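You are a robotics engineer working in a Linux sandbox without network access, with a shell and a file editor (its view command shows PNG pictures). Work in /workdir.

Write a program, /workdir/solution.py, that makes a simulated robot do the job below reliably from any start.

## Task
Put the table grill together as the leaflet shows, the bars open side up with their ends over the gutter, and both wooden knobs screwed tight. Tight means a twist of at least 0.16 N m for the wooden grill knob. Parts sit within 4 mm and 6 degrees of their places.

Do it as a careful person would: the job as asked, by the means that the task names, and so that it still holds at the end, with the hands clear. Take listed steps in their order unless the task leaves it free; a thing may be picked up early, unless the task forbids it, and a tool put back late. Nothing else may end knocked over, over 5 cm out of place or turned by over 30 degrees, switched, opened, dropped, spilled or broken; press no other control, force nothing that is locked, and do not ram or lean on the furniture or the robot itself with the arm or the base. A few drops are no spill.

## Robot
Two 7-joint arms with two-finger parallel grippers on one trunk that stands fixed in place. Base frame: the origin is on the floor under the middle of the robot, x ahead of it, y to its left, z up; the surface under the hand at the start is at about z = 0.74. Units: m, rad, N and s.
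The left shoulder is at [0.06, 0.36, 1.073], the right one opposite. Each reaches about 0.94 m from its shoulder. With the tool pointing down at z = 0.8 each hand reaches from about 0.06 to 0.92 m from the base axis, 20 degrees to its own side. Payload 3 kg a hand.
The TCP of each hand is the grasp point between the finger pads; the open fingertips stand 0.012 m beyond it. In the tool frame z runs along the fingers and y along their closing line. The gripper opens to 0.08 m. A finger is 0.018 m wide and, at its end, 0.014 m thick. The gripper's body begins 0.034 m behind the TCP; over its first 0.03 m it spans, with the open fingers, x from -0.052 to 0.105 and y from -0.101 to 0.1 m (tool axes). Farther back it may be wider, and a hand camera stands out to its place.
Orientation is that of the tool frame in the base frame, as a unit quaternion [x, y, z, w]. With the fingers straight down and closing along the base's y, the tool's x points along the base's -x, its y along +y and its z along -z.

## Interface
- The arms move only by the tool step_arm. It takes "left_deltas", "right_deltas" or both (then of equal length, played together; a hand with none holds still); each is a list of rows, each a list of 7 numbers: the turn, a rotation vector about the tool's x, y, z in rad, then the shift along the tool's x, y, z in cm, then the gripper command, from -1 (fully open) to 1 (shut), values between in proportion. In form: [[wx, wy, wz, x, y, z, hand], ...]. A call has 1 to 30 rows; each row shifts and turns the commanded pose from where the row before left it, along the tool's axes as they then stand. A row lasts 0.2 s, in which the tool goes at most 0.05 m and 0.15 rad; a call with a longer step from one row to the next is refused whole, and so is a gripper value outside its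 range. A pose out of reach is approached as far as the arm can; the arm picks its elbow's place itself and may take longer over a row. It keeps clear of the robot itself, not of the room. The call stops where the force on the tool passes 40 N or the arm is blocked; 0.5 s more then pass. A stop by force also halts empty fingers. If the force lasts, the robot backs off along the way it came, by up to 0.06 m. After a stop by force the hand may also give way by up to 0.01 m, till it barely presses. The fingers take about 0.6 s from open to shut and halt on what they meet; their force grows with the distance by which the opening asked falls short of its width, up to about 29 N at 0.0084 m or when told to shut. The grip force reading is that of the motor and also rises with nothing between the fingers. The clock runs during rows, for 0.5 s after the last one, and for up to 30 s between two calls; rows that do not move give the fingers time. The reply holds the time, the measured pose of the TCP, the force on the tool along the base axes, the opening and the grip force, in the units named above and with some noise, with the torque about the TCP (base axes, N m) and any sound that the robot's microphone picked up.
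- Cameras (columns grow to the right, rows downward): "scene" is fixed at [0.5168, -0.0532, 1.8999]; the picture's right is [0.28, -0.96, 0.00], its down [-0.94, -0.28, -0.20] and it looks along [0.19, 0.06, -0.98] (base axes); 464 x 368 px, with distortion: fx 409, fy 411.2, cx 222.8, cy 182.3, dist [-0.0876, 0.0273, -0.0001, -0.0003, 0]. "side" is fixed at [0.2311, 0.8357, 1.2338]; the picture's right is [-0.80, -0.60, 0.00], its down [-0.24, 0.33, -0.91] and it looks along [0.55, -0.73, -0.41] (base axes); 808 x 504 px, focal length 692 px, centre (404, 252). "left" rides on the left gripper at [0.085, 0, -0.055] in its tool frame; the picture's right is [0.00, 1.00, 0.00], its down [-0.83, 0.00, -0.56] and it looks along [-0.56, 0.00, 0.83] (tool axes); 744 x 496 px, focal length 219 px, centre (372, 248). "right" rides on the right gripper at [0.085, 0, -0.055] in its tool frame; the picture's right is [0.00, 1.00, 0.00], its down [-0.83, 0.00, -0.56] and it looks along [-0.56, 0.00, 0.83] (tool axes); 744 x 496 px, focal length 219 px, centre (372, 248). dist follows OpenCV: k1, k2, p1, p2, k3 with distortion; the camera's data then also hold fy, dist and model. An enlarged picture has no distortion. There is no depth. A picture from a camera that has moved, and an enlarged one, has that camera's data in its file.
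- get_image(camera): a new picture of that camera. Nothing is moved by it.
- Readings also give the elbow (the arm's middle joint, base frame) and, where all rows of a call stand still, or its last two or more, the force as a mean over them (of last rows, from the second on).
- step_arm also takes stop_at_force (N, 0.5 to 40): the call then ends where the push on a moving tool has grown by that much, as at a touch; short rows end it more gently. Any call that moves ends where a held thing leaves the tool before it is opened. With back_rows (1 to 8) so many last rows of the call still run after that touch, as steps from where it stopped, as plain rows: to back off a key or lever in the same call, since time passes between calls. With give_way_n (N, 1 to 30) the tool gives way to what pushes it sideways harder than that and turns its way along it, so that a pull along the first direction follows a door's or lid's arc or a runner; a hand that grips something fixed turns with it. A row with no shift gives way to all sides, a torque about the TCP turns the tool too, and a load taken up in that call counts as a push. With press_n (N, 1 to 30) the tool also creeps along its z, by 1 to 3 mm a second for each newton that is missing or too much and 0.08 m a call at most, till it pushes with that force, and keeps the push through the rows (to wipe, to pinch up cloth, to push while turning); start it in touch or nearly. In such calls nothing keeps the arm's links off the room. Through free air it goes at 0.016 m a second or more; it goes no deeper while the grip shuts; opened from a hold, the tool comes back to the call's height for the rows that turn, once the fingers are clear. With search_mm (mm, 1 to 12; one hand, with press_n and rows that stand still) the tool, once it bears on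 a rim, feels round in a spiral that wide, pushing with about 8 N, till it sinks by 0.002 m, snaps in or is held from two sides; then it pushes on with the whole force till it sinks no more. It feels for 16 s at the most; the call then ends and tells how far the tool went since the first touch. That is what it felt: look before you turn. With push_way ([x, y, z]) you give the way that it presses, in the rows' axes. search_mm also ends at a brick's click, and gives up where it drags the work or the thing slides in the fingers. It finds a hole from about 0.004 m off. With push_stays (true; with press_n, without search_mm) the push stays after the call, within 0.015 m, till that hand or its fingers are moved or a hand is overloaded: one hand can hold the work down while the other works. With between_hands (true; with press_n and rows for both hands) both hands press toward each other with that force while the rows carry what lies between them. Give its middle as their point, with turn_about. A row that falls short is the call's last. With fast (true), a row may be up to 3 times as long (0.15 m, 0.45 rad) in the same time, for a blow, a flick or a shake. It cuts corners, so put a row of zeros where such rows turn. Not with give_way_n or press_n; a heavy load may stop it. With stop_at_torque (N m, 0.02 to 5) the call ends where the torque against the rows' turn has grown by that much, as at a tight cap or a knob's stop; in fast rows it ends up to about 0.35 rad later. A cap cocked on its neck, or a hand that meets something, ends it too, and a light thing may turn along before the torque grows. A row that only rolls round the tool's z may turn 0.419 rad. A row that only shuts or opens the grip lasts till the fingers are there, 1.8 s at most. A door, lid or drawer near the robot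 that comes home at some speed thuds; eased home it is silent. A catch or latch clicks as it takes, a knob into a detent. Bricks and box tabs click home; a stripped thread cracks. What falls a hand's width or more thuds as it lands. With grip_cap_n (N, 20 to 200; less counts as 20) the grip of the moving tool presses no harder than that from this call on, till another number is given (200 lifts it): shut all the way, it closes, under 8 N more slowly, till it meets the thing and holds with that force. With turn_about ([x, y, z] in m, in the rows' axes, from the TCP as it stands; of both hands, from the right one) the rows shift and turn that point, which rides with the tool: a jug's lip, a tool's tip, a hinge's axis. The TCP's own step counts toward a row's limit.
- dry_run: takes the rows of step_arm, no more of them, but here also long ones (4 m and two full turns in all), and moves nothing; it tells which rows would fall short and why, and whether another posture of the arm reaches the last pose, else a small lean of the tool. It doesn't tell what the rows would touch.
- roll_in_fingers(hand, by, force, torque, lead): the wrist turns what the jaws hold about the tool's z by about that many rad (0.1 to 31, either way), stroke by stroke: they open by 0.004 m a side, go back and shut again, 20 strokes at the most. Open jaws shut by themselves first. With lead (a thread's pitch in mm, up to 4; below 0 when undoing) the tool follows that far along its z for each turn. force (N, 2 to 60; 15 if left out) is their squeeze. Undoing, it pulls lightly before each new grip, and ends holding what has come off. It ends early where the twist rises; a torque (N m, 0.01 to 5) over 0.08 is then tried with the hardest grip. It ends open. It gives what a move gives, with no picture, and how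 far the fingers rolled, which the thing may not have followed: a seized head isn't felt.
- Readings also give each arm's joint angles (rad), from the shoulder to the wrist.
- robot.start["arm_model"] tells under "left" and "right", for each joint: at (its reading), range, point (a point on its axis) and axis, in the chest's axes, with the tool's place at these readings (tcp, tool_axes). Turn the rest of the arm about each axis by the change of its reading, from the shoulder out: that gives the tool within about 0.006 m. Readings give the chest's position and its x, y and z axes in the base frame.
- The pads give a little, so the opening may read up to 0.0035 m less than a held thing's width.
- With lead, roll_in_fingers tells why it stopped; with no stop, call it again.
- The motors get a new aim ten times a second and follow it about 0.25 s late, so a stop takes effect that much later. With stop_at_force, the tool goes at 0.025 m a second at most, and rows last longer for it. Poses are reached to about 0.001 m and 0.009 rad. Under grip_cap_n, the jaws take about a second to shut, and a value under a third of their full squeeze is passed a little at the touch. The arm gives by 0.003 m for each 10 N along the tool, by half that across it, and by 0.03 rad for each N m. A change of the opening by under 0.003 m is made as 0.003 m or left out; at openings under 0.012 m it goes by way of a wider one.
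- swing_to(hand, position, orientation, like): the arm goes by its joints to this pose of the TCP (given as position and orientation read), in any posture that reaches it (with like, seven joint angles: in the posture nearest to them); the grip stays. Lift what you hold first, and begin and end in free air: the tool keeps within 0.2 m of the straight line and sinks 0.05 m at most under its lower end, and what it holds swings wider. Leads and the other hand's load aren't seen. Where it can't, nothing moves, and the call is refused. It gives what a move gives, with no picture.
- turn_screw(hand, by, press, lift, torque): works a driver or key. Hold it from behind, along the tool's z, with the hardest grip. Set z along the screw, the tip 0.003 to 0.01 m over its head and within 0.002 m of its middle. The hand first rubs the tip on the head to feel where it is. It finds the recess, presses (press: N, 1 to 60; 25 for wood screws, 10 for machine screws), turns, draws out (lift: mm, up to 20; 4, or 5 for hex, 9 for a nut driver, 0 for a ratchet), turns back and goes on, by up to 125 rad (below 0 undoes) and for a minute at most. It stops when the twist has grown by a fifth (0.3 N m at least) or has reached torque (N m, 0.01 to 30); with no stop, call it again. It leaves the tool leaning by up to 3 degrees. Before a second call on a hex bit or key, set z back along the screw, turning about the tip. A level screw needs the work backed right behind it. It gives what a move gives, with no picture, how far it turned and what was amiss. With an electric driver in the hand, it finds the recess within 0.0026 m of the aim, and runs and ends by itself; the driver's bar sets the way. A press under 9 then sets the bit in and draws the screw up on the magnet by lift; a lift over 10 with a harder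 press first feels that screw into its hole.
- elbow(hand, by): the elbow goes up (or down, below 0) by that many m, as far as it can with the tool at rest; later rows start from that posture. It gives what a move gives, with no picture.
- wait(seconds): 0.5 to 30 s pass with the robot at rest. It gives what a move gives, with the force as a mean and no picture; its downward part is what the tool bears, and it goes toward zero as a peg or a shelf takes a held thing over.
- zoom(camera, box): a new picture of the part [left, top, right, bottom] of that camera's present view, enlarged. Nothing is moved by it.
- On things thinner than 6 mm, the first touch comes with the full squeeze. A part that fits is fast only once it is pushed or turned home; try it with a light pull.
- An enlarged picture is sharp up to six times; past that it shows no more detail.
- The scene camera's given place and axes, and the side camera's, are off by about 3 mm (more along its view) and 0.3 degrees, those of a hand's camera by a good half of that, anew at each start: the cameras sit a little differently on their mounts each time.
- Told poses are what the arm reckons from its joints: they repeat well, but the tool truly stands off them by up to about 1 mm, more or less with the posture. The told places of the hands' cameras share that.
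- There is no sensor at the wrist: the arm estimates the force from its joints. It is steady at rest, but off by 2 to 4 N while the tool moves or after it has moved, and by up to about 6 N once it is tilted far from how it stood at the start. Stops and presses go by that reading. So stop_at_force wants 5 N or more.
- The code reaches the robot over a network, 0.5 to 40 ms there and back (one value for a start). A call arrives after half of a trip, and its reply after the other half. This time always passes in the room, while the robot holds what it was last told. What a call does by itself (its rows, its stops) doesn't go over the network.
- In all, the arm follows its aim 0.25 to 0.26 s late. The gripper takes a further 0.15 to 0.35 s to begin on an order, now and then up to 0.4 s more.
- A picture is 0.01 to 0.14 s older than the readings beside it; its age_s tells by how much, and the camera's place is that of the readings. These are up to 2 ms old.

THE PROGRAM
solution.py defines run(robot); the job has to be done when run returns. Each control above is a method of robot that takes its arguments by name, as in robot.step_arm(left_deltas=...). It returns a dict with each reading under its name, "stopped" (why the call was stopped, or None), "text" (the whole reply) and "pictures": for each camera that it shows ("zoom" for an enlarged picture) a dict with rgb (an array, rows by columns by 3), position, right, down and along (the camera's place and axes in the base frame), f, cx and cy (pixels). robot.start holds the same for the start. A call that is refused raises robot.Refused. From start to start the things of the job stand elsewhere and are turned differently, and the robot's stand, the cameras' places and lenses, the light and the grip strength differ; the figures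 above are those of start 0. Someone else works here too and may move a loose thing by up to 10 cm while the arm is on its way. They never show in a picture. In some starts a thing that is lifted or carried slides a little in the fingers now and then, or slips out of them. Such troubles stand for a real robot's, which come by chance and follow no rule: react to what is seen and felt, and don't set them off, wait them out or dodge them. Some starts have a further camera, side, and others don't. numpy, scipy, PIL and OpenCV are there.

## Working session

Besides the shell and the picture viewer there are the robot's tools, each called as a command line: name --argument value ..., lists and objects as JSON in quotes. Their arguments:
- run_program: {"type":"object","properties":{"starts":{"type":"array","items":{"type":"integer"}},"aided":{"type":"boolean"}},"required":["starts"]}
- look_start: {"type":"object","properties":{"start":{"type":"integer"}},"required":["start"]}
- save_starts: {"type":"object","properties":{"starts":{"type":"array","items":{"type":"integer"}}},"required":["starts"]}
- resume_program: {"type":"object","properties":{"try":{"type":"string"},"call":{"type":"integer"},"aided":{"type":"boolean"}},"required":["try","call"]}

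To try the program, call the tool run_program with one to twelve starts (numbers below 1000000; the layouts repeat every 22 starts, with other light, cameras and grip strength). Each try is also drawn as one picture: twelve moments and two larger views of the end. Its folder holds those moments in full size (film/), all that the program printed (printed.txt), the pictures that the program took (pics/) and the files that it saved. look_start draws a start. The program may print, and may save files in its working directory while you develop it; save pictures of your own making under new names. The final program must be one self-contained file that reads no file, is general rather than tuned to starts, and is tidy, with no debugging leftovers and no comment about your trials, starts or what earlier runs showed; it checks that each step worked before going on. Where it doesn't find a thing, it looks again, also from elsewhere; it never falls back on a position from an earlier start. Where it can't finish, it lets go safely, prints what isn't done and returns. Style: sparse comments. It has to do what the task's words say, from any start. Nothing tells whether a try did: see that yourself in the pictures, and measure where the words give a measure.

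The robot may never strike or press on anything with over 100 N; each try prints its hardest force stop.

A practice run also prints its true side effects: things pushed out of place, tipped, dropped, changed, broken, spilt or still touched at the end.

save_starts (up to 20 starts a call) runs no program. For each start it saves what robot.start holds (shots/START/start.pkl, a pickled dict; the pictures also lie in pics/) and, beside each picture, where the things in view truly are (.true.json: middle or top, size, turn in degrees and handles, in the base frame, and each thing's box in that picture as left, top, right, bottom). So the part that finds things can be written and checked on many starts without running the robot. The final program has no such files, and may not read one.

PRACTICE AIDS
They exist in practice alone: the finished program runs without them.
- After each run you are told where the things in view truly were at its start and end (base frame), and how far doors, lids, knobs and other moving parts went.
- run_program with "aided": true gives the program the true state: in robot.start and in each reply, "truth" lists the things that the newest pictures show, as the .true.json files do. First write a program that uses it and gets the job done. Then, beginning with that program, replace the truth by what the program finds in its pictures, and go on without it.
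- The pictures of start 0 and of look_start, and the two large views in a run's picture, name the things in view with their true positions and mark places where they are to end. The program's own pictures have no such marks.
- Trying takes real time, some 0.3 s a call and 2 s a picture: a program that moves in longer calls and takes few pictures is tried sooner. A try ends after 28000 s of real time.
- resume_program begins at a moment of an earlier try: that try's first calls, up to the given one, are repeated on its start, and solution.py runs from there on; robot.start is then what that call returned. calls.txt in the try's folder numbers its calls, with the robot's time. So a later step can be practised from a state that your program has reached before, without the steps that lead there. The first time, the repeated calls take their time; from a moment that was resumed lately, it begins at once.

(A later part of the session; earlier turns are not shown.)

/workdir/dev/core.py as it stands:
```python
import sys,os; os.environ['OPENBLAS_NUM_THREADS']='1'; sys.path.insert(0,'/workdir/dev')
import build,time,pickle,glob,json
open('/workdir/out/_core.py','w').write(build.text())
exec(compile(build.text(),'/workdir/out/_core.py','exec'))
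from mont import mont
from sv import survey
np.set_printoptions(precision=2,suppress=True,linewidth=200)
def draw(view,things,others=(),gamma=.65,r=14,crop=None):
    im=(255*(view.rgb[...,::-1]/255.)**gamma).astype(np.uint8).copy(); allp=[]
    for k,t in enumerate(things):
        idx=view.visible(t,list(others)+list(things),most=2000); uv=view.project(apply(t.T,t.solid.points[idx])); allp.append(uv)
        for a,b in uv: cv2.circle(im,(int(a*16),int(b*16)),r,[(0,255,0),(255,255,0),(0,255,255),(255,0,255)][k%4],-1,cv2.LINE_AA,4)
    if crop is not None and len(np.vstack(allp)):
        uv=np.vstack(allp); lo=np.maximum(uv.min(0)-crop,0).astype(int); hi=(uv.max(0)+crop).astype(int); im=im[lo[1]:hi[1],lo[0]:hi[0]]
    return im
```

```bash
cd /workdir && cat dev/pk.py dev/ed.py dev/t_find.py dev/t_plan.py; grep -n "TROUBLE\|shove\|plan\|parts" runs/024_start60/log.txt | head -60; ls runs/024_start60 | head -80
```

```text
from core import *
KN={k.name:k for k in [BODY]+PARTS}
class Cam:
    def __init__(s,name,white): s.name=name; s.fix=np.eye(4); s.white=white
def lp(f):
    D=pickle.load(open(f,'rb')); views=[]
    for v in D['views']:
        hands=[(FOREARM if k==('arm',) else hand_solid(*k),T) for k,T in v['hands']]
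        views.append(View(cv2.imdecode(v['png'],1),v['T'],v['focal'],v['centre'],v['doubt'],Cam(v['cam'],v['white']),hands))
    DEV.truth=D['truth']
    return views,[Thing(KN[k],T) for k,T in D['things']],[Thing(KN[k],T) for k,T in D['others']]
def crop(v,c,r,things,s=6,cols=((0,255,0),(0,0,255),(255,255,0))):
    p=v.project(np.array(c,float)); M=np.array([[s,0,-s*(p[0]-r)],[0,s,-s*(p[1]-r)]])
    im=cv2.warpAffine((255*(v.rgb[...,::-1]/255.)**.7).astype(np.uint8),M,(2*r*s,2*r*s),flags=cv2.INTER_CUBIC)
    for t,col in zip(things,cols):
        for a,b in (v.project(apply(t.T,t.solid.points[v.visible(t,[],3000)]))-p+r)*s: cv2.circle(im,(int(a),int(b)),1,col,-1)
    return im
def sub(f,a,b):
    f='/workdir/src/'+f; s=open(f).read(); assert s.count(a)==1,(f,a,s.count(a)); open(f,'w').write(s.replace(a,b))
from pk import *
DEV.quiet=True; DEV.log=lambda *a: '-v' in sys.argv and print('   ',*map(DEV.fmt,a))
for f in [a for a in sys.argv[1:] if a[0]!='-']:
    V,T,O=lp(f); t0=time.time()
    known=[T[0]]+[t for t in T[1:] if (abs(apply(inv(T[0].T),t.place)[:2])<(180,120)).all() and t.place[2]>768]
    found=Search(V,known).run(()); tr=DEV.true_things()
    e=lambda t:min(norm(u.place-t.place) for u in tr if u.kind is t.kind)
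    print(f[8:],'%.0fs'%(time.time()-t0),'|'.join('%s %s/%d %.2f e%.0f'%(k.name[:3],sum(e(t)<7 for t in found if t.kind is k),k.count,min([t.merit for t in found if t.kind is k and e(t)<7 and t not in known]+[9]),max([e(t) for t in found if t.kind is k]+[0])) for k in PARTS),[DEV.say(t) for t in found if t.tipped],flush=True)
from off import *
class R:
    def __init__(s,n): s.start=pickle.load(open(f'../shots/{n}/start.pkl','rb'))
DEV.log=lambda *a: a[0]=='shove' and print('   ',*map(DEV.fmt,a))
for n in map(int,sys.argv[1:]):
    V=load(n); sc=V['scene']; hv=[V[k] for k in ('watchl','watchr','topl','topr','midl','midr')]
    b=find_body(sc,hv); balance_white(sc,[b]); job=Job(R(n)); job.body=b
    job.parts=[t for t in DEV.true_things() if t.kind is not BODY]; T0=time.time(); out=[]; job.room=room=Room(sc,job.things)
    for t in job.parts:
        if t.kind is KNOB and abs(t.T[2,0])<.5 : t.T=t.T
    job.ground=ConvexHull(np.vstack([apply(t.T,t.solid.corners)[:,:2] for t in job.things])).equations
    for k,step in enumerate(STEPS):
        T=station(job.rig.arms,b,room,job.loose)
        if T is not b.T: out.append('(%d,%d %s)'%(*T[:2,3],'ok' if wall_grips(job.rig.arms,body_way(b,T,room,job.loose),job.parts) else 'NOGRIP')); job.shift_body(T)
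        out.append('|')
        for slot in sorted(step, key=lambda slot: apply(job.body.T, slot.T[:3, 3])[1]):
            loose=[p for p in job.loose if p.kind is slot.kind]; route=Route(job,slot)
            cost,take=route.best_take(loose)
            out.append('%s%.0f%s'%(take[0].name[0],cost,'*'*bool(route.onward(take[0],take[3],2)[1])) if take else 'NONE')
            if not take: route.best_shove(loose,cost)
            th=take[1] if take else loose[0]; th.T=b.T@slot.T; job.filled[slot]=th
    print(n,*out,'%.0fs'%(time.time()-T0))
8:[30 25s]   parts (4 2 1 6 2)
19:[71 86s]   parts (4 2 1 6 2)
28:[91 121s] plan 6.45 right [ 677.7 -495.2  763. ] [-0.  0. 14.] [ 0.  0. -1.]
43:[118 158s] plan 12.92 right [ 678.6 -559.4  761.6] [-0.  0. 14.] [ 0.  0. -1.]
57:[146 194s] plan 13.05 right [ 825.1 -559.   764.6] [-0.  0. 14.] [ 0.  0. -1.]
71:[172 227s] shove inf 10.65 (right [  -0.8   -0.4   -0.5   -0.5    0.9    0.     0.4    0.2   -0.9  891.2 -266.7  780.4] [-58.5  28.4   0. ])
79:[203 261s]   parts (4 2 1 6 2) 
81:[203 261s] shove inf inf None
82:[203 261s] !!!!!!!! TROUBLE no brick can be taken
91:[235 307s]   parts (4 2 1 6 2) 
94:[235 307s] shove inf inf None
95:[235 307s] !!!!!!!! TROUBLE no brick can be taken
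104:[267 348s]   parts (4 2 1 6 2) 
107:[267 348s] shove inf inf None
108:[267 348s] !!!!!!!! TROUBLE no brick can be taken
117:[299 391s]   parts (4 2 1 6 2) 
120:[299 391s] shove inf inf None
121:[299 391s] !!!!!!!! TROUBLE no brick can be taken
130:[331 435s]   parts (4 2 1 6 2) 
133:[331 435s] shove inf inf None
134:[331 435s] !!!!!!!! TROUBLE no brick can be taken
143:[363 485s]   parts (4 2 1 6 2) 
146:[363 485s] plan 3.03 right [ 634.7 -175.7  806. ] [-0.   0.   9.5] [ 0.  0. -1.]
152:[373 522s] !!!!!!!! TROUBLE the fingers did not get round the brick
160:[404 548s]   parts (4 2 1 6 2) 
163:[404 548s] plan 6.53 right [ 634.8 -113.3  800.8] [-0.  0. 14.] [ 0.  0. -1.]
167:[411 583s] !!!!!!!! TROUBLE there is no room to take the brick so
175:[441 607s]   parts (4 2 1 6 2) 
178:[441 607s] shove 6.80 4.96 (right [  -0.9   -0.5   -0.    -0.5    0.9    0.     0.     0.    -1.   634.5 -175.5  830.7] [ 0.1 15.   0. ])
187:[474 673s]   parts (4 2 1 6 2) 
189:[474 673s] shove inf inf None
190:[474 673s] !!!!!!!! TROUBLE no brick can be taken
199:[506 718s]   parts (4 2 1 6 2) 
202:[506 718s] shove inf inf None
203:[506 718s] !!!!!!!! TROUBLE no brick can be taken
calls.txt
d030_survey.jpg
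d030_survey.pkl
d037_pick.jpg
d037_pick.pkl
d071_survey.jpg
d071_survey.pkl
d099_pick.jpg
d099_pick.pkl
d108_held.jpg
d108_held.pkl
d113_held.jpg
d113_held.pkl
d118_left.jpg
d118_left.pkl
d123_pick.jpg
d123_pick.pkl
d134_held.jpg
d134_held.pkl
d141_held.jpg
d141_held.pkl
d146_left.jpg
d146_left.pkl
d151_pick.jpg
d151_pick.pkl
d162_held.jpg
d162_held.pkl
d167_held.jpg
d167_held.pkl
d172_left.jpg
d172_left.pkl
d203_survey.jpg
d203_survey.pkl
d235_survey.jpg
d235_survey.pkl
d267_survey.jpg
d267_survey.pkl
d299_survey.jpg
d299_survey.pkl
d331_survey.jpg
d331_survey.pkl
d363_survey.jpg
d363_survey.pkl
d370_pick.jpg
d370_pick.pkl
d404_survey.jpg
d404_survey.pkl
d411_pick.jpg
d411_pick.pkl
d441_survey.jpg
d441_survey.pkl
d474_survey.jpg
d474_survey.pkl
d506_survey.jpg
d506_survey.pkl
film
film.png
log.txt
pics
printed.txt
room.png
solution.py
```

```bash
cd /workdir && cat src/20_vision.py
```

```text
# ---------------------------------------------------------------- pictures and model fitting

def thin_edges(image):
    """Strength (0 to 1) and direction (in eighths of a half turn) of an image's edges."""
    gx, gy = (cv2.Sobel(image, cv2.CV_32F, *order, scale=1 / 8) for order in ((1, 0), (0, 1)))
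    xx, yy, xy = (np.einsum('ijk,ijk->ij', a, b) for a, b in ((gx, gx), (gy, gy), (gx, gy)))
    # What is left of the gradient after blurring is shade, not an edge.
    sx, sy = cv2.GaussianBlur(gx, (0, 0), 3), cv2.GaussianBlur(gy, (0, 0), 3)
    size = np.sqrt(xx + yy)
    sharp = size - .8 * np.sqrt(np.einsum('ijk,ijk->ij', sx, sx) + np.einsum('ijk,ijk->ij', sy, sy))
    angle = np.arctan2(cv2.GaussianBlur(2 * xy, (0, 0), 1), cv2.GaussianBlur(xx - yy, (0, 0), 1)) / 2
    rows, columns = np.indices(size.shape, np.float32)
    du, dv = np.cos(angle), np.sin(angle)
    ridge = ((size >= cv2.remap(size, columns + du, rows + dv, cv2.INTER_LINEAR))
             & (size > cv2.remap(size, columns - du, rows - dv, cv2.INTER_LINEAR)))
    return ridge * edge_strength(sharp, grain(size)), (angle * np.float32(8 / np.pi) + 4) % 8


def grain(gradient):
    sample = gradient[::3, ::3]
    return float(np.percentile(sample[sample > 0], 25)) if sample.any() else 1.


def edge_strength(gradient, noise):
    above = np.maximum(gradient - 1.2 * noise, 0)
    return above / (above + noise + 1.5)


def chroma(rgb):
    logs = np.log(rgb.astype(np.float32) + 4)
    return logs[..., ::2] - logs[..., 1:2]


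def likeness(colours, tint):
    """A tint is the chroma relative to the table's, and how far that may be off."""
    return np.exp(-((colours - np.float32(tint[:2])) ** 2).sum(-1) / np.float32(2 * tint[2] ** 2))


def edge_maps(edges, blur, shrink=1):
    """For eight directions, how much nearer to an edge each pixel is than its surroundings are."""
    strength, direction = edges
    maps = []
    for k in range(8):
        lines = strength * np.clip(1.6 - abs((direction - k + 4) % 8 - 4), 0, 1)
        lines = cv2.resize(lines, None, fx=1 / shrink, fy=1 / shrink, interpolation=cv2.INTER_AREA)
        near = np.minimum(cv2.GaussianBlur(lines, (0, 0), blur / shrink) * (2.5 * blur), 1)
        width = int(10 * blur / shrink) | 1
        maps.append((120 * (near - .7 * cv2.blur(near, (width, width)))).astype(np.int8))
    return np.array(maps)


def direction_bins(tangents):
    return np.round(np.arctan2(tangents[..., 1], tangents[..., 0]) * 8 / np.pi).astype(int) % 8


class Thing:
    def __init__(self, kind, T):
        self.kind, self.solid, self.T = kind, kind.solid, T
        self.match, self.merit, self.origin = 0, 0, T

    @property
    def place(self):
        return self.T[:3, 3]

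    @property
    def tipped(self):
        return self.kind is not KNOB and max((self.T @ twin)[2, 2] for twin in self.kind.twins) < .97

    def freedom(self, doubt):
        """That doubt about its pose, less what no picture can tell: a knob's roll."""
        axis = np.r_[0, 0, 0, self.T[:3, 0]] * (self.kind is KNOB)
        return doubt - np.outer(axis, axis @ doubt)


class View:
    """An undistorted picture. Its camera T may be corrected by a fit, as far as doubt allows."""

    def __init__(self, rgb, T, focal, centre, doubt, camera, hands):
        self.rgb, self.T, self.focal, self.centre = rgb, T, focal, centre
        self.doubt, self.camera, self.hands = doubt, camera, hands
        image = cv2.GaussianBlur(np.sqrt(rgb.astype(np.float32) + 4) * 16, (0, 0), .8)
        self.image = cv2.transform(image, 1.8 * np.eye(3) - .8 / 3)
        self.size = np.array(rgb.shape[1::-1])
        self.noise = grain(norm(self.image[2:, 1:-1] - self.image[:-2, 1:-1], axis=2) / 2 ** .5)
        self.maps, self.correction = {}, np.zeros(6)

    @property
    def eye(self):
        return self.T[:3, 3]

    def anchor(self):
        """Keeps the camera near where a fit has put it."""
        self.doubt, self.correction = self.doubt * .3, np.zeros(6)

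    def project(self, points):
        local = (points - self.eye) @ self.T[:3, :3]
        return self.centre + self.focal * local[..., :2] / np.maximum(local[..., 2:], 1e-3)

    def depth(self, points):
        return (points - self.eye) @ self.T[:3, 2]

    def shows(self, points, others=()):
        pixels = self.project(points)
        seen = ((pixels > 5) & (pixels < self.size - 6)).all(1)
        blockers = [(solid, T, 1.5) for solid, T in self.hands] + [(o.solid, o.T, -.15) for o in others]
        for solid, T, margin in blockers:
            back = inv(T)
            eye, local = apply(back, self.eye), apply(back, points)
            sight = unit(local - eye)
            near = np.flatnonzero(seen & (norm(np.cross(sight, eye), axis=1) < solid.radius))
            if len(near):
                seen[near] = ~solid.hides(eye, local[near], margin)
        return seen

    def visible(self, thing, others, most=500):
        solid = thing.solid
        index = solid.outline(apply(inv(thing.T), self.eye), 1 + len(solid.points) // (3 * most))
        return index[self.shows(apply(thing.T, solid.points[index]), [o for o in others if o is not thing])]

    def colours(self, points):
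        pixels = np.clip(self.project(points).round().astype(int), 1, self.size - 2)
        return np.mean([self.rgb[pixels[:, 1] + i, pixels[:, 0] + j] for i, j in np.ndindex(2, 2)], axis=0)

    @property
    def edges(self):
        if not self.maps:
            self.maps['edges'] = thin_edges(self.image)
        return self.maps['edges']

    def edge_maps(self, level):
        if level not in self.maps:
            self.maps[level] = edge_maps(self.edges, 1.2 * 2 ** level, 2 ** level)
        return self.maps[level]

    def edges_near(self, points, tangents, reach):
        """Offsets and strengths of the edges that run beside the model's points, and the pixel normals."""
        pixels = self.project(points)
        along = self.project(points + .1 * tangents) - pixels
        length = norm(along, axis=1) * 10
        along = unit(along)
        normal = along[:, ::-1] * (-1, 1)
        offsets = np.arange(-reach - 2, reach + 3)
        profile = 0
        for slide in np.linspace(-1, 1, 5):
            spots = (pixels + along * np.minimum(3, 1.5 * length[:, None]) * slide)[:, None]
            spots = (spots + offsets[:, None] * normal[:, None]).astype(np.float32)
            profile = profile + cv2.remap(self.image, spots, None, cv2.INTER_LINEAR, borderMode=cv2.BORDER_REPLICATE)
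        change = (profile[:, 2:] - profile[:, :-2]) / 10
        slope = norm(change, axis=2)
        shade = norm(cv2.GaussianBlur(change, (13, 1), 3), axis=2)[:, 1:-1]
        before, here, after = slope[:, :-2], slope[:, 1:-1], slope[:, 2:]
        fine = np.clip(.5 * (before - after) / np.minimum(before - 2 * here + after, -1e-6), -.5, .5)
        strength = edge_strength(here - .8 * shade, .6 * self.noise) * ((here > before) & (here >= after))
        return offsets[2:-2] + fine, strength, normal

    def plan_view(self, low, size, step, height, image=None):
        """The picture as it falls on the level plane at that height; rows run along y."""
        axes = self.T[:3, :3].T
        corner = np.r_[low, height] - self.eye
        camera = np.array([[self.focal, 0, self.centre[0]], [0, self.focal, self.centre[1]], [0, 0, 1]])
        warp = camera @ np.c_[axes[:, :2] * step, axes @ corner]
        return cv2.warpPerspective(self.image if image is None else image, warp, tuple(map(int, size)),
                                   flags=cv2.INTER_LINEAR | cv2.WARP_INVERSE_MAP)


def balance(tangents):
    """Weights under which the few edges across a part count nearly as much as its long ones."""
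    lengthwise = abs(tangents[:, 0]) > .95
    share = lengthwise.mean()
    weights = np.where(lengthwise, 1 / (share + .1), 1 / (1.1 - share))
    return weights / weights.sum()


def grope(thing, views, doubt, others=(), tries=1500):
    """Annealed random search for the pose near the thing's present one that lies best on the edges."""
    solid, start, doubt, sights, counts = thing.solid, thing.T, thing.freedom(doubt), [], []
    for view in views:
        index = view.visible(thing, others)
        if len(index) > 8:
            counts.append(len(index))
            weights = np.cumsum(balance(solid.tangents[index]))
            index = index[np.searchsorted(weights, (np.arange(110) + .5) / 110)]
            sights.append((view, solid.points[index] @ start[:3, :3].T, solid.tangents[index] @ start[:3, :3].T))
    if not sights:
        return
    reach = norm(doubt[:3], axis=0).max() + .3 * solid.radius * norm(doubt[3:], axis=0).max()
    samples, width = RANDOM.normal(size=(tries, 6)) * 1.3, .45
    while True:
        steps = samples @ doubt.T
        turns = Rotation.from_rotvec(steps[:, 3:]).as_matrix().transpose(0, 2, 1)
        score = -(samples ** 2).sum(1) * .35
        for (view, arms, tangents), count in zip(sights, counts):
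            points = arms @ turns + (start[:3, 3] + steps[:, :3])[:, None]
            pixels = view.project(points)
            bins = direction_bins(view.project(points + .1 * tangents @ turns) - pixels)
            blur = .6 * width * reach * view.focal / view.depth(start[:3, 3])
            level = int(np.clip(np.round(np.log2(max(blur, 1) / 1.2)), 0, 3))
            maps = view.edge_maps(level)
            cells = np.clip((pixels + .5) / 2 ** level, 0, np.array(maps.shape[:0:-1]) - 1).astype(int)
            score += maps[bins, cells[..., 1], cells[..., 0]].mean(1) * count / sum(counts)
        best = samples[np.argsort(-score)[:40]]
        if width * reach < .4:
            break
        samples = np.r_[best, np.repeat(best, 12, 0) + RANDOM.normal(size=(480, 6)) * width]
        width *= .65
    thing.T = nudged(start, doubt @ best[0])


def fit(doubts, views, others=(), blurs=(2, 1.5, 1.1, .9, .8, .7)):
    """Pulls the things (keys of doubts) and the cameras onto the edges; sets each thing's match."""
    blocks = list(doubts) + list(views)
    roots = [thing.freedom(doubt) for thing, doubt in doubts.items()] + [view.doubt for view in views]
    state = np.concatenate([np.zeros(6 * len(doubts))] + [view.correction for view in views])
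    everything = list({*others, *doubts})
    for count, blur in enumerate(blurs):
        if count in (0, 3):
            seen = [(i, j, blocks[j].visible(thing, everything))
                    for i, thing in enumerate(doubts) for j in range(len(doubts), len(blocks))]
        normal, pull, hits = np.eye(len(state)), -state, [[] for _ in doubts]
        for i, j, index in seen:
            thing, view = blocks[i], blocks[j]
            if len(index) < 6:
                continue
            points, tangents = apply(thing.T, thing.solid.points[index]), thing.solid.tangents[index]
            depth = view.depth(points)
            width = (blur * np.hypot(1, .35 * view.focal / depth))[:, None]
            offsets, strength, across = view.edges_near(points, tangents @ thing.T[:3, :3].T, int(3 * width.mean()) + 4)
            votes = strength * np.exp(-(offsets / width) ** 2 / 2)
            total = votes.sum(1)
            error = (votes * offsets).sum(1) / np.maximum(total, 1e-9)
            slant = (across * (view.project(points) - view.centre)).sum(1)
            slope = np.c_[across * view.focal, -slant] @ view.T[:3, :3].T / depth[:, None]
            J = np.c_[np.c_[slope, np.cross(points - thing.place, slope)] @ roots[i],
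                      -np.c_[slope, np.cross(points - view.eye, slope)] @ roots[j]]
            weight = total / (total + .3) * (blur / width[:, 0] / 1.5) ** 2
            slots = np.r_[6 * i:6 * i + 6, 6 * j:6 * j + 6]
            normal[np.ix_(slots, slots)] += J.T @ (J * weight[:, None])
            pull[slots] += J.T @ (weight * error)
            chance = strength.mean(1) * 2.5 * width[:, 0]
            detail = np.ones_like(depth) if thing.kind is BODY else view.focal / depth
            hits[i].append(np.c_[np.minimum(total, 1) - .5 * np.minimum(chance, 1), abs(tangents[:, 0]) > .95, detail])
        step = 1.25 * np.linalg.solve(normal, pull)
        state += step
        for k, block in enumerate(blocks):
            block.T = nudged(block.T, roots[k] @ step[6 * k:6 * k + 6])
    for view, correction in zip(views, state.reshape(-1, 6)[len(doubts):]):
        view.correction = correction
    for thing, found in zip(doubts, hits):
        value, lengthwise, detail = np.vstack(found or [(0, 0, 1)]).T
        shares = [(value * detail)[lengthwise == k].sum() / (detail[lengthwise == k].sum() + 2 * detail.mean())
                  for k in (0, 1)]
        thing.match = np.sqrt(np.prod(np.maximum(shares, 0)))


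def settle(thing, views, others, doubt, reaches=(1.5,), enough=.55):
    """Fits the thing from where it is thought to be and, if that is poor, from what ever wider searches find."""
    others, best = [other for other in others if other is not thing], None
    for reach in (0, *reaches):
        guess, copies = Thing(thing.kind, thing.T), [copy.copy(view) for view in views]
        if reach:
            grope(guess, copies, doubt * reach, others, tries=int(500 * reach))
        fit({guess: doubt}, copies, others)
        if best is None or guess.match > best[0].match + (.04 if thing.kind is BODY else .015):
            best = guess, copies
        if reach and best[0].match > enough:
            break
    thing.T, thing.match = best[0].T, best[0].match
    for view, fitted in zip(views, best[1]):
        view.T, view.correction = fitted.T, fitted.correction


def explained(thing, views, others):
    """How much of the pictures' edges the thing accounts for, less what it would by chance."""
    total = 0
    for view in views:
        index = view.visible(thing, others, 2000)
        ends = thing.solid.points[index, None] + thing.solid.tangents[index, None] * [[-1.5], [1.5]]
        drawn = np.zeros(view.size[::-1], np.uint8)
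        cv2.polylines(drawn, (16 * view.project(apply(thing.T, ends))).astype(np.int32), False, 1, 2, shift=4)
        total += (view.edges[0][drawn > 0] - .08).sum() * view.depth(thing.place) / view.focal
    return total


def tinted(thing, views, others=()):
    """How well the thing's upper faces have its colour."""
    points = apply(thing.T, thing.solid.top(thing.T, 120)) + (0, 0, .3)
    shares = [likeness(chroma(view.colours(points[view.shows(points, {thing, *others})])) - view.camera.white, thing.kind.tint)
              for view in views]
    return np.concatenate(shares).sum() / (sum(map(len, shares)) + 1)


def in_line(A, B, length):
    between = inv(A) @ B
    aligned = abs(between[0, 0]) > .98 if length > 50 else between[0, 0] > .9
    return aligned and between[2, 2] > .9 and abs(between[0, 3]) < length and norm(between[1:3, 3]) < 6


class Plan:
    """A view laid out on a level plane, in which resting things are sought at every place and heading."""

    def __init__(self, view, low, high, height, step, rim=160):
        self.view, self.low, self.high, self.height, self.step = view, np.array(low), np.array(high), height, step
        self.origin = self.low - rim
        size = 2 * np.ceil((self.high + rim - self.origin) / step)
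        image = view.plan_view(self.origin - step / 4, size, step / 2, height)
        self.maps = edge_maps(thin_edges(image), 1.5, 2)
        rgb = view.plan_view(self.origin - step / 4, size, step / 2, height, view.rgb)
        self.colours = chroma(cv2.resize(rgb, None, fx=.5, fy=.5, interpolation=cv2.INTER_AREA)) - view.camera.white

    def flatten(self, points):
        eye = self.view.eye
        return (eye + (points - eye) * (self.height - eye[2]) / (points[:, 2:] - eye[2]))[:, :2]

    def scan(self, kind, rest, floor, most, taken=(), tried=(), cell=260):
        """The likeliest poses of that kind lying in that way on a floor of that height."""
        solid, found = kind.solid, []
        free = np.ones(self.colours.shape[:2], np.uint8)
        for thing in taken:
            corners = box((-143, 143), (-88, 88), (20, 70)) if thing.kind is BODY else thing.solid.corners
            corners = (self.flatten(apply(thing.T, corners)) - self.origin) / self.step
            cv2.fillConvexPoly(free, cv2.convexHull(corners.round().astype(np.int32)), 0)
        counts = np.ceil((self.high - self.low) / cell).astype(int)
        size = np.ceil((self.high - self.low) / counts / self.step).astype(int)
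        tinted = (100 * likeness(self.colours, kind.tint) - 50).astype(np.int8)
        windows = sliding_window_view(np.r_[self.maps, tinted[None]] * free.astype(np.int8), size[::-1], (1, 2))
        upright = abs(rest[2, 0]) > .9
        mirrored = kind.twins is END_FOR_END and abs(rest[2, 1]) < .01 or kind is BRICK
        yaws = [0] if upright else np.arange(0, 180 if mirrored else 360, min(12, 90 * self.step / solid.radius))
        for corner in self.low + np.array(list(np.ndindex(*counts))) * size * self.step:
            middle = corner + size * self.step / 2
            best, best_yaw = np.zeros(size[::-1], np.int16), np.zeros(size[::-1], np.float32)
            for yaw in yaws:
                T = shift(*middle, floor) @ turn('z', yaw) @ rest
                index = solid.glance(apply(inv(T), self.view.eye), 64)
                points = apply(T, solid.points[index])
                flat = self.flatten(points)
                bins = direction_bins(self.flatten(points + solid.tangents[index] @ T[:3, :3].T) - flat)
                top = self.flatten(apply(T, solid.top(T, 32)))
                flat, bins = np.r_[flat, top], np.r_[bins, np.full(len(top), 8)]
                cells = np.round((flat - middle + corner - self.origin) / self.step).astype(int)
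                cells = np.clip(cells, 0, np.array(windows.shape[2:0:-1]) - 1)
                score = windows[bins, cells[:, 1], cells[:, 0]].sum(0, dtype=np.int16)
                best_yaw[score > best] = yaw
                np.maximum(best, score, out=best)
            rows, columns = np.nonzero((best == cv2.dilate(best, np.ones((5, 5)))) & (best > 0))
            for k in np.argsort(-best[rows, columns])[:8 * (most + len(tried))]:
                row, column = rows[k], columns[k]
                place = corner + np.array([column, row]) * self.step
                # The template was made for the cell's middle; undo the parallax of being off it.
                rise = (floor + 1.5 * rest[2, 3] - self.height) * (kind is not BODY)
                place = place - (place - middle) * rise / (self.view.eye[2] - self.height)
                found.append((best[row, column] / 64 / 120, shift(*place, floor) @ turn('z', best_yaw[row, column]) @ rest))
        poses = []
        for _, T in sorted(found, key=lambda pair: -pair[0]):
            if len(poses) < most and not any(in_line(T, other, solid.high[0]) for other in (*poses, *tried)):
                poses.append(T)
        return poses


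def stitch(views):
    """One view from enlargements that were taken from the same place."""
    focal = min(view.focal for view in views)
    low = np.min([-v.centre * focal / v.focal for v in views], axis=0)
    high = np.max([(v.size - v.centre) * focal / v.focal for v in views], axis=0)
    size = tuple(map(int, high - low))
    total, weight = np.zeros(size[::-1] + (3,), np.float32), np.zeros(size[::-1], np.float32)
    for view in views:
        scale = focal / view.focal
        warp = np.c_[np.eye(2) * scale, -low - view.centre * scale]
        rows, columns = (np.minimum(np.arange(n), np.arange(n)[::-1]).astype(np.float32) for n in view.size[::-1])
        share = cv2.warpAffine(np.minimum.outer(rows, columns), warp, size)
        total += cv2.warpAffine(view.rgb, warp, size, flags=cv2.INTER_CUBIC) * share[..., None]
        weight += share
    rgb = (total / np.maximum(weight, 1e-3)[..., None] + .5).astype(np.uint8)
    return View(rgb, views[0].T, focal, -low, views[0].doubt, views[0].camera, views[0].hands)
```

View /workdir/runs/024_start60/d203_survey.jpg

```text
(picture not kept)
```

```bash
cd /workdir && grep -n "TROUBLE\|shove\|plan\|down\|seen knob" runs/024_start53/log.txt | tail -50; sed -n 79,82p runs/024_start60/log.txt; cat dev/t_knob3.py; cat dev/build.py
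```

```text
148:[337 480s]   down -0.51 [ 0.7 -0.4 -0.5] [-0.2  2.   2.5] 8.20
160:[356 500s] plan 2.88 left [815.3 284.6 765.8] [ 0.  10.9 13.6] [-0.  0. -1.]
163:[363 512s]   down -0.26 [ 0.7  0.3 -0.2] [-1.5  1.9  1.2] 7.10
175:[381 535s] plan 3.04 left [812.4 322.  765.8] [ 0.  10.9 13.6] [-0.  0. -1.]
178:[390 552s]   down 0.49 [ 0.3 -0.3  0.5] [-1.3  2.   2. ] 8.80
189:[410 576s] plan 3.15 left [809.7 359.8 766. ] [ 0.  10.9 13.6] [-0.  0. -1.]
192:[419 593s]   down -0.73 [-0.1 -0.5 -0.7] [-1.1  2.5  1.1] 7.10
203:[438 617s] plan 3.54 left [805.6 436.8 764.4] [-0.  10.9 13.6] [ 0.  0. -1.]
206:[446 632s]   down -0.08 [ 0.  -0.2 -0.1] [0.7 2.2 2. ] 7.10
218:[463 651s] plan 2.77 left [808.9 397.4 765.8] [-0.  10.9 13.6] [ 0.  0. -1.]
221:[470 662s]   down -0.59 [-0.1  0.  -0.6] [-3.2  2.8  1.8] 7.10
244:[515 702s] plan 10.39 left [654.7 295.2 766.6] [-17.   0.   0.] [ 0.  0. -1.]
246:[521 724s]   seen knob [654.7 294.4 766.5] yaw -155.3 pitch 0.2 roll 0.0 m 0.53 err[-0.3 -0.6 -0.5] 90
247:[523 726s]   seen knob [654.5 294.3 766.6] yaw -155.3 pitch 0.1 roll 0.0 m 0.52 err[-0.5 -0.7 -0.4] 90
248:[525 730s]   down 0.26 [0.8 0.6 0.3] [0.1 1.4 0.7] 38.40
264:[564 783s]   seen knob [ 657.9 -180.8  835.9] yaw 142.8 pitch 89.6 roll -128.8 m 0.64 err[-0.1  0.2 -0.1] 0
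265:[566 785s]   seen knob [ 657.7 -180.5  836.3] yaw 149.2 pitch 89.6 roll -135.2 m 0.66 err[-0.3  0.5  0.3] 0
266:[568 789s]   down 0.03 [-0.   0.1  0. ] [-0.1  0.6  2.7] 45.60
277:[578 955s] plan 12.53 left [590.2 358.6 756.5] [12.  0.  2.] [-0.6  0.  -0.8]
280:[585 966s]   seen knob [590.6 359.  756. ] yaw -119.2 pitch -1.1 roll 0.0 m 0.57 err[0.6 1.  0. ] 1
281:[587 968s]   seen knob [590.7 358.7 756.1] yaw -119.1 pitch -0.8 roll 0.1 m 0.56 err[0.7 0.7 0.1] 1
283:[590 973s]   down 7.60 [0.4 0.1 7.6] [1.  0.1 3.3] 46.20
284:[590 973s] !!!!!!!! TROUBLE the fingers did not get round the knob
299:[621 998s] plan 16.38 left [590.3 358.7 756.5] [-17.   0.   0.] [ 0.  0. -1.]
301:[626 1018s]   seen knob [589.9 358.  755.2] yaw -119.3 pitch 0.2 roll 0.0 m 0.54 err[-0.1 -0.  -0.8] 0
302:[628 1020s]   seen knob [590.2 357.6 755.4] yaw -119.2 pitch 0.3 roll 0.0 m 0.53 err[ 0.2 -0.4 -0.6] 0
304:[631 1025s]   down 7.05 [ 0.7 -0.8  7. ] [-0.9  0.9  2.9] 38.40
305:[631 1025s] !!!!!!!! TROUBLE the fingers did not get round the knob
320:[662 1049s] shove 16.77 8.49 (left [ -0.8   0.5   0.3   0.5   0.9   0.   -0.2   0.1  -1.  592.9 356.7 786.5] [ -7.3 -13.1   0. ])
323:[668 1075s]   shoved [ -7.3 -13.1   0. ] [0.7 3.9 5.6]
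337:[697 1097s] plan 6.22 left [581.2 349.5 755.3] [12.  0.  2.] [-0.6  0.  -0.8]
339:[703 1119s]   seen knob [581.6 349.9 754.5] yaw -119.8 pitch -0.2 roll -0.0 m 0.56 err[-0.4  0.9 -0.5] 90
340:[703 1119s] !!!!!!!! TROUBLE there is no room to take the knob so
355:[734 1142s] plan 16.52 left [581.2 349.4 755.4] [12.  0.  2.] [-0.6  0.  -0.8]
357:[740 1162s]   seen knob [581.9 350.2 754.4] yaw -119.9 pitch -0.7 roll -0.0 m 0.57 err[-0.1  1.2 -0.6] 90
358:[740 1162s] !!!!!!!! TROUBLE there is no room to take the knob so
373:[771 1185s] shove 19.40 15.83 (left [ -0.8   0.5   0.3   0.5   0.9   0.   -0.2   0.1  -1.  583.9 348.2 784.9] [  3.9 -14.5   0. ])
376:[777 1212s]   shoved [  3.9 -14.5   0. ] [0.5 3.3 1.8]
390:[806 1234s] plan 13.43 left [574.2 343.8 755.2] [-17.   0.   0.] [ 0.  0. -1.]
392:[811 1253s]   seen knob [574.3 343.  754.7] yaw -119.6 pitch 0.5 roll 0.0 m 0.53 err[-0.7 -0.  -0.3] 89
393:[813 1255s]   seen knob [574.3 342.9 754.7] yaw -119.6 pitch 0.3 roll 0.0 m 0.53 err[-0.7 -0.1 -0.3] 89
395:[816 1260s]   down 7.66 [ 0.6 -0.7  7.6] [-1.   1.6  2.2] 37.70
396:[816 1260s] !!!!!!!! TROUBLE the fingers did not get round the knob
411:[847 1284s] plan 12.24 left [574.1 343.7 755.1] [12.  0.  2.] [-0.6  0.  -0.8]
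413:[853 1304s]   seen knob [575.2 343.8 754.6] yaw -119.8 pitch 0.4 roll -0.0 m 0.58 err[ 0.2  0.8 -0.4] 89
414:[855 1305s]   seen knob [575.  343.6 754.9] yaw -119.7 pitch 0.4 roll -0.0 m 0.60 err[ 0.   0.6 -0.1] 89
415:[857 1310s]   down 0.32 [-0.6 -0.4  0.3] [1.6 0.4 1.9] 45.90
426:[878 1338s]   seen knob [662.3 165.6 835.3] yaw -85.4 pitch 89.7 roll 69.3 m 0.63 err[-0.7  0.6 -0.7] 0
427:[880 1339s]   seen knob [662.2 165.5 835.7] yaw -82.4 pitch 89.8 roll 66.3 m 0.62 err[-0.8  0.5 -0.3] 0
428:[882 1344s]   down -0.70 [-0.  -0.2 -0.7] [0.4 1.4 2. ] 45.60
[203 261s]   parts (4 2 1 6 2) 
      brick [ 941.8 -256.9  764.9] yaw 107.8 pitch -2.1 roll 84.2 m 0.38 err[-11.2  -2.9  12.9] 2
[203 261s] shove inf inf None
[203 261s] !!!!!!!! TROUBLE no brick can be taken
from pk import *
class R:
    def __init__(s,n): s.start=pickle.load(open(f'../shots/{n}/start.pkl','rb'))
L=json.load(open('first.json')); ims=[]
for n in sorted(L,key=int):
    V,T,O=lp(L[n][0]); sc=V[0]
    job=Job(R(n)); job.body=T[0]; job.parts=T[1:]; job.room=room=Room(sc,T)
    job.ground=ConvexHull(np.vstack([apply(t.T,t.solid.corners)[:,:2] for t in job.things])).equations
    K=[t for t in T if t.kind is KNOB]; c=np.mean([k.place for k in K],0); done=[]
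    for _ in range(3):
        b,k=min([(room.brink(k),k) for k in K],key=first)
        if b>2: break
        t0=time.time(); r=Route(job,STEPS[-1][0]).best_retreat(k)
        if not r: print(n,'NONE'); break
        k.T=shift(*r[3])@k.T; done.append(k)
        print(n,round(b),'->',round(room.brink(k)),r[0].name,r[2].T[:3,3],r[2].T[:3,2],r[3],round(clearance(k.solid,k.T,[t for t in T if t is not k],50)),'%.1fs'%(time.time()-t0))
    if done:
        im=sc.plan_view(c[:2]-(170,170),(340,340),1,767,sc.rgb); im=np.ascontiguousarray((255*(im[...,::-1]/255.)**.7).astype(np.uint8))
        for k in done: cv2.polylines(im,[cv2.convexHull((apply(k.T,k.solid.corners)[:,:2]-c[:2]+170).astype(np.int32))],True,(0,0,255),1)
        im=np.ascontiguousarray(im[::-1]); cv2.putText(im,n,(5,20),0,.7,(0,0,255),2); ims.append(im)
while len(ims)%4: ims.append(ims[0]*0)
cv2.imwrite('m.jpg',np.vstack([np.hstack(ims[i:i+4]) for i in range(0,len(ims),4)]))
import glob,sys,re
def text(dev=True,upto='99'):
    s=''.join(open(f).read() for f in sorted(glob.glob('/workdir/src/[0-9]*.py')) if f.split('/')[-1][:2]<=upto and (dev or 'dev' not in f.split('/')[-1]))
    if not dev: s=''.join(l for l in s.splitlines(True) if not l.rstrip().endswith('# DEV'))
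    return s
if __name__=='__main__':
    open('/workdir/solution.py','w').write(text('final' not in sys.argv))
```

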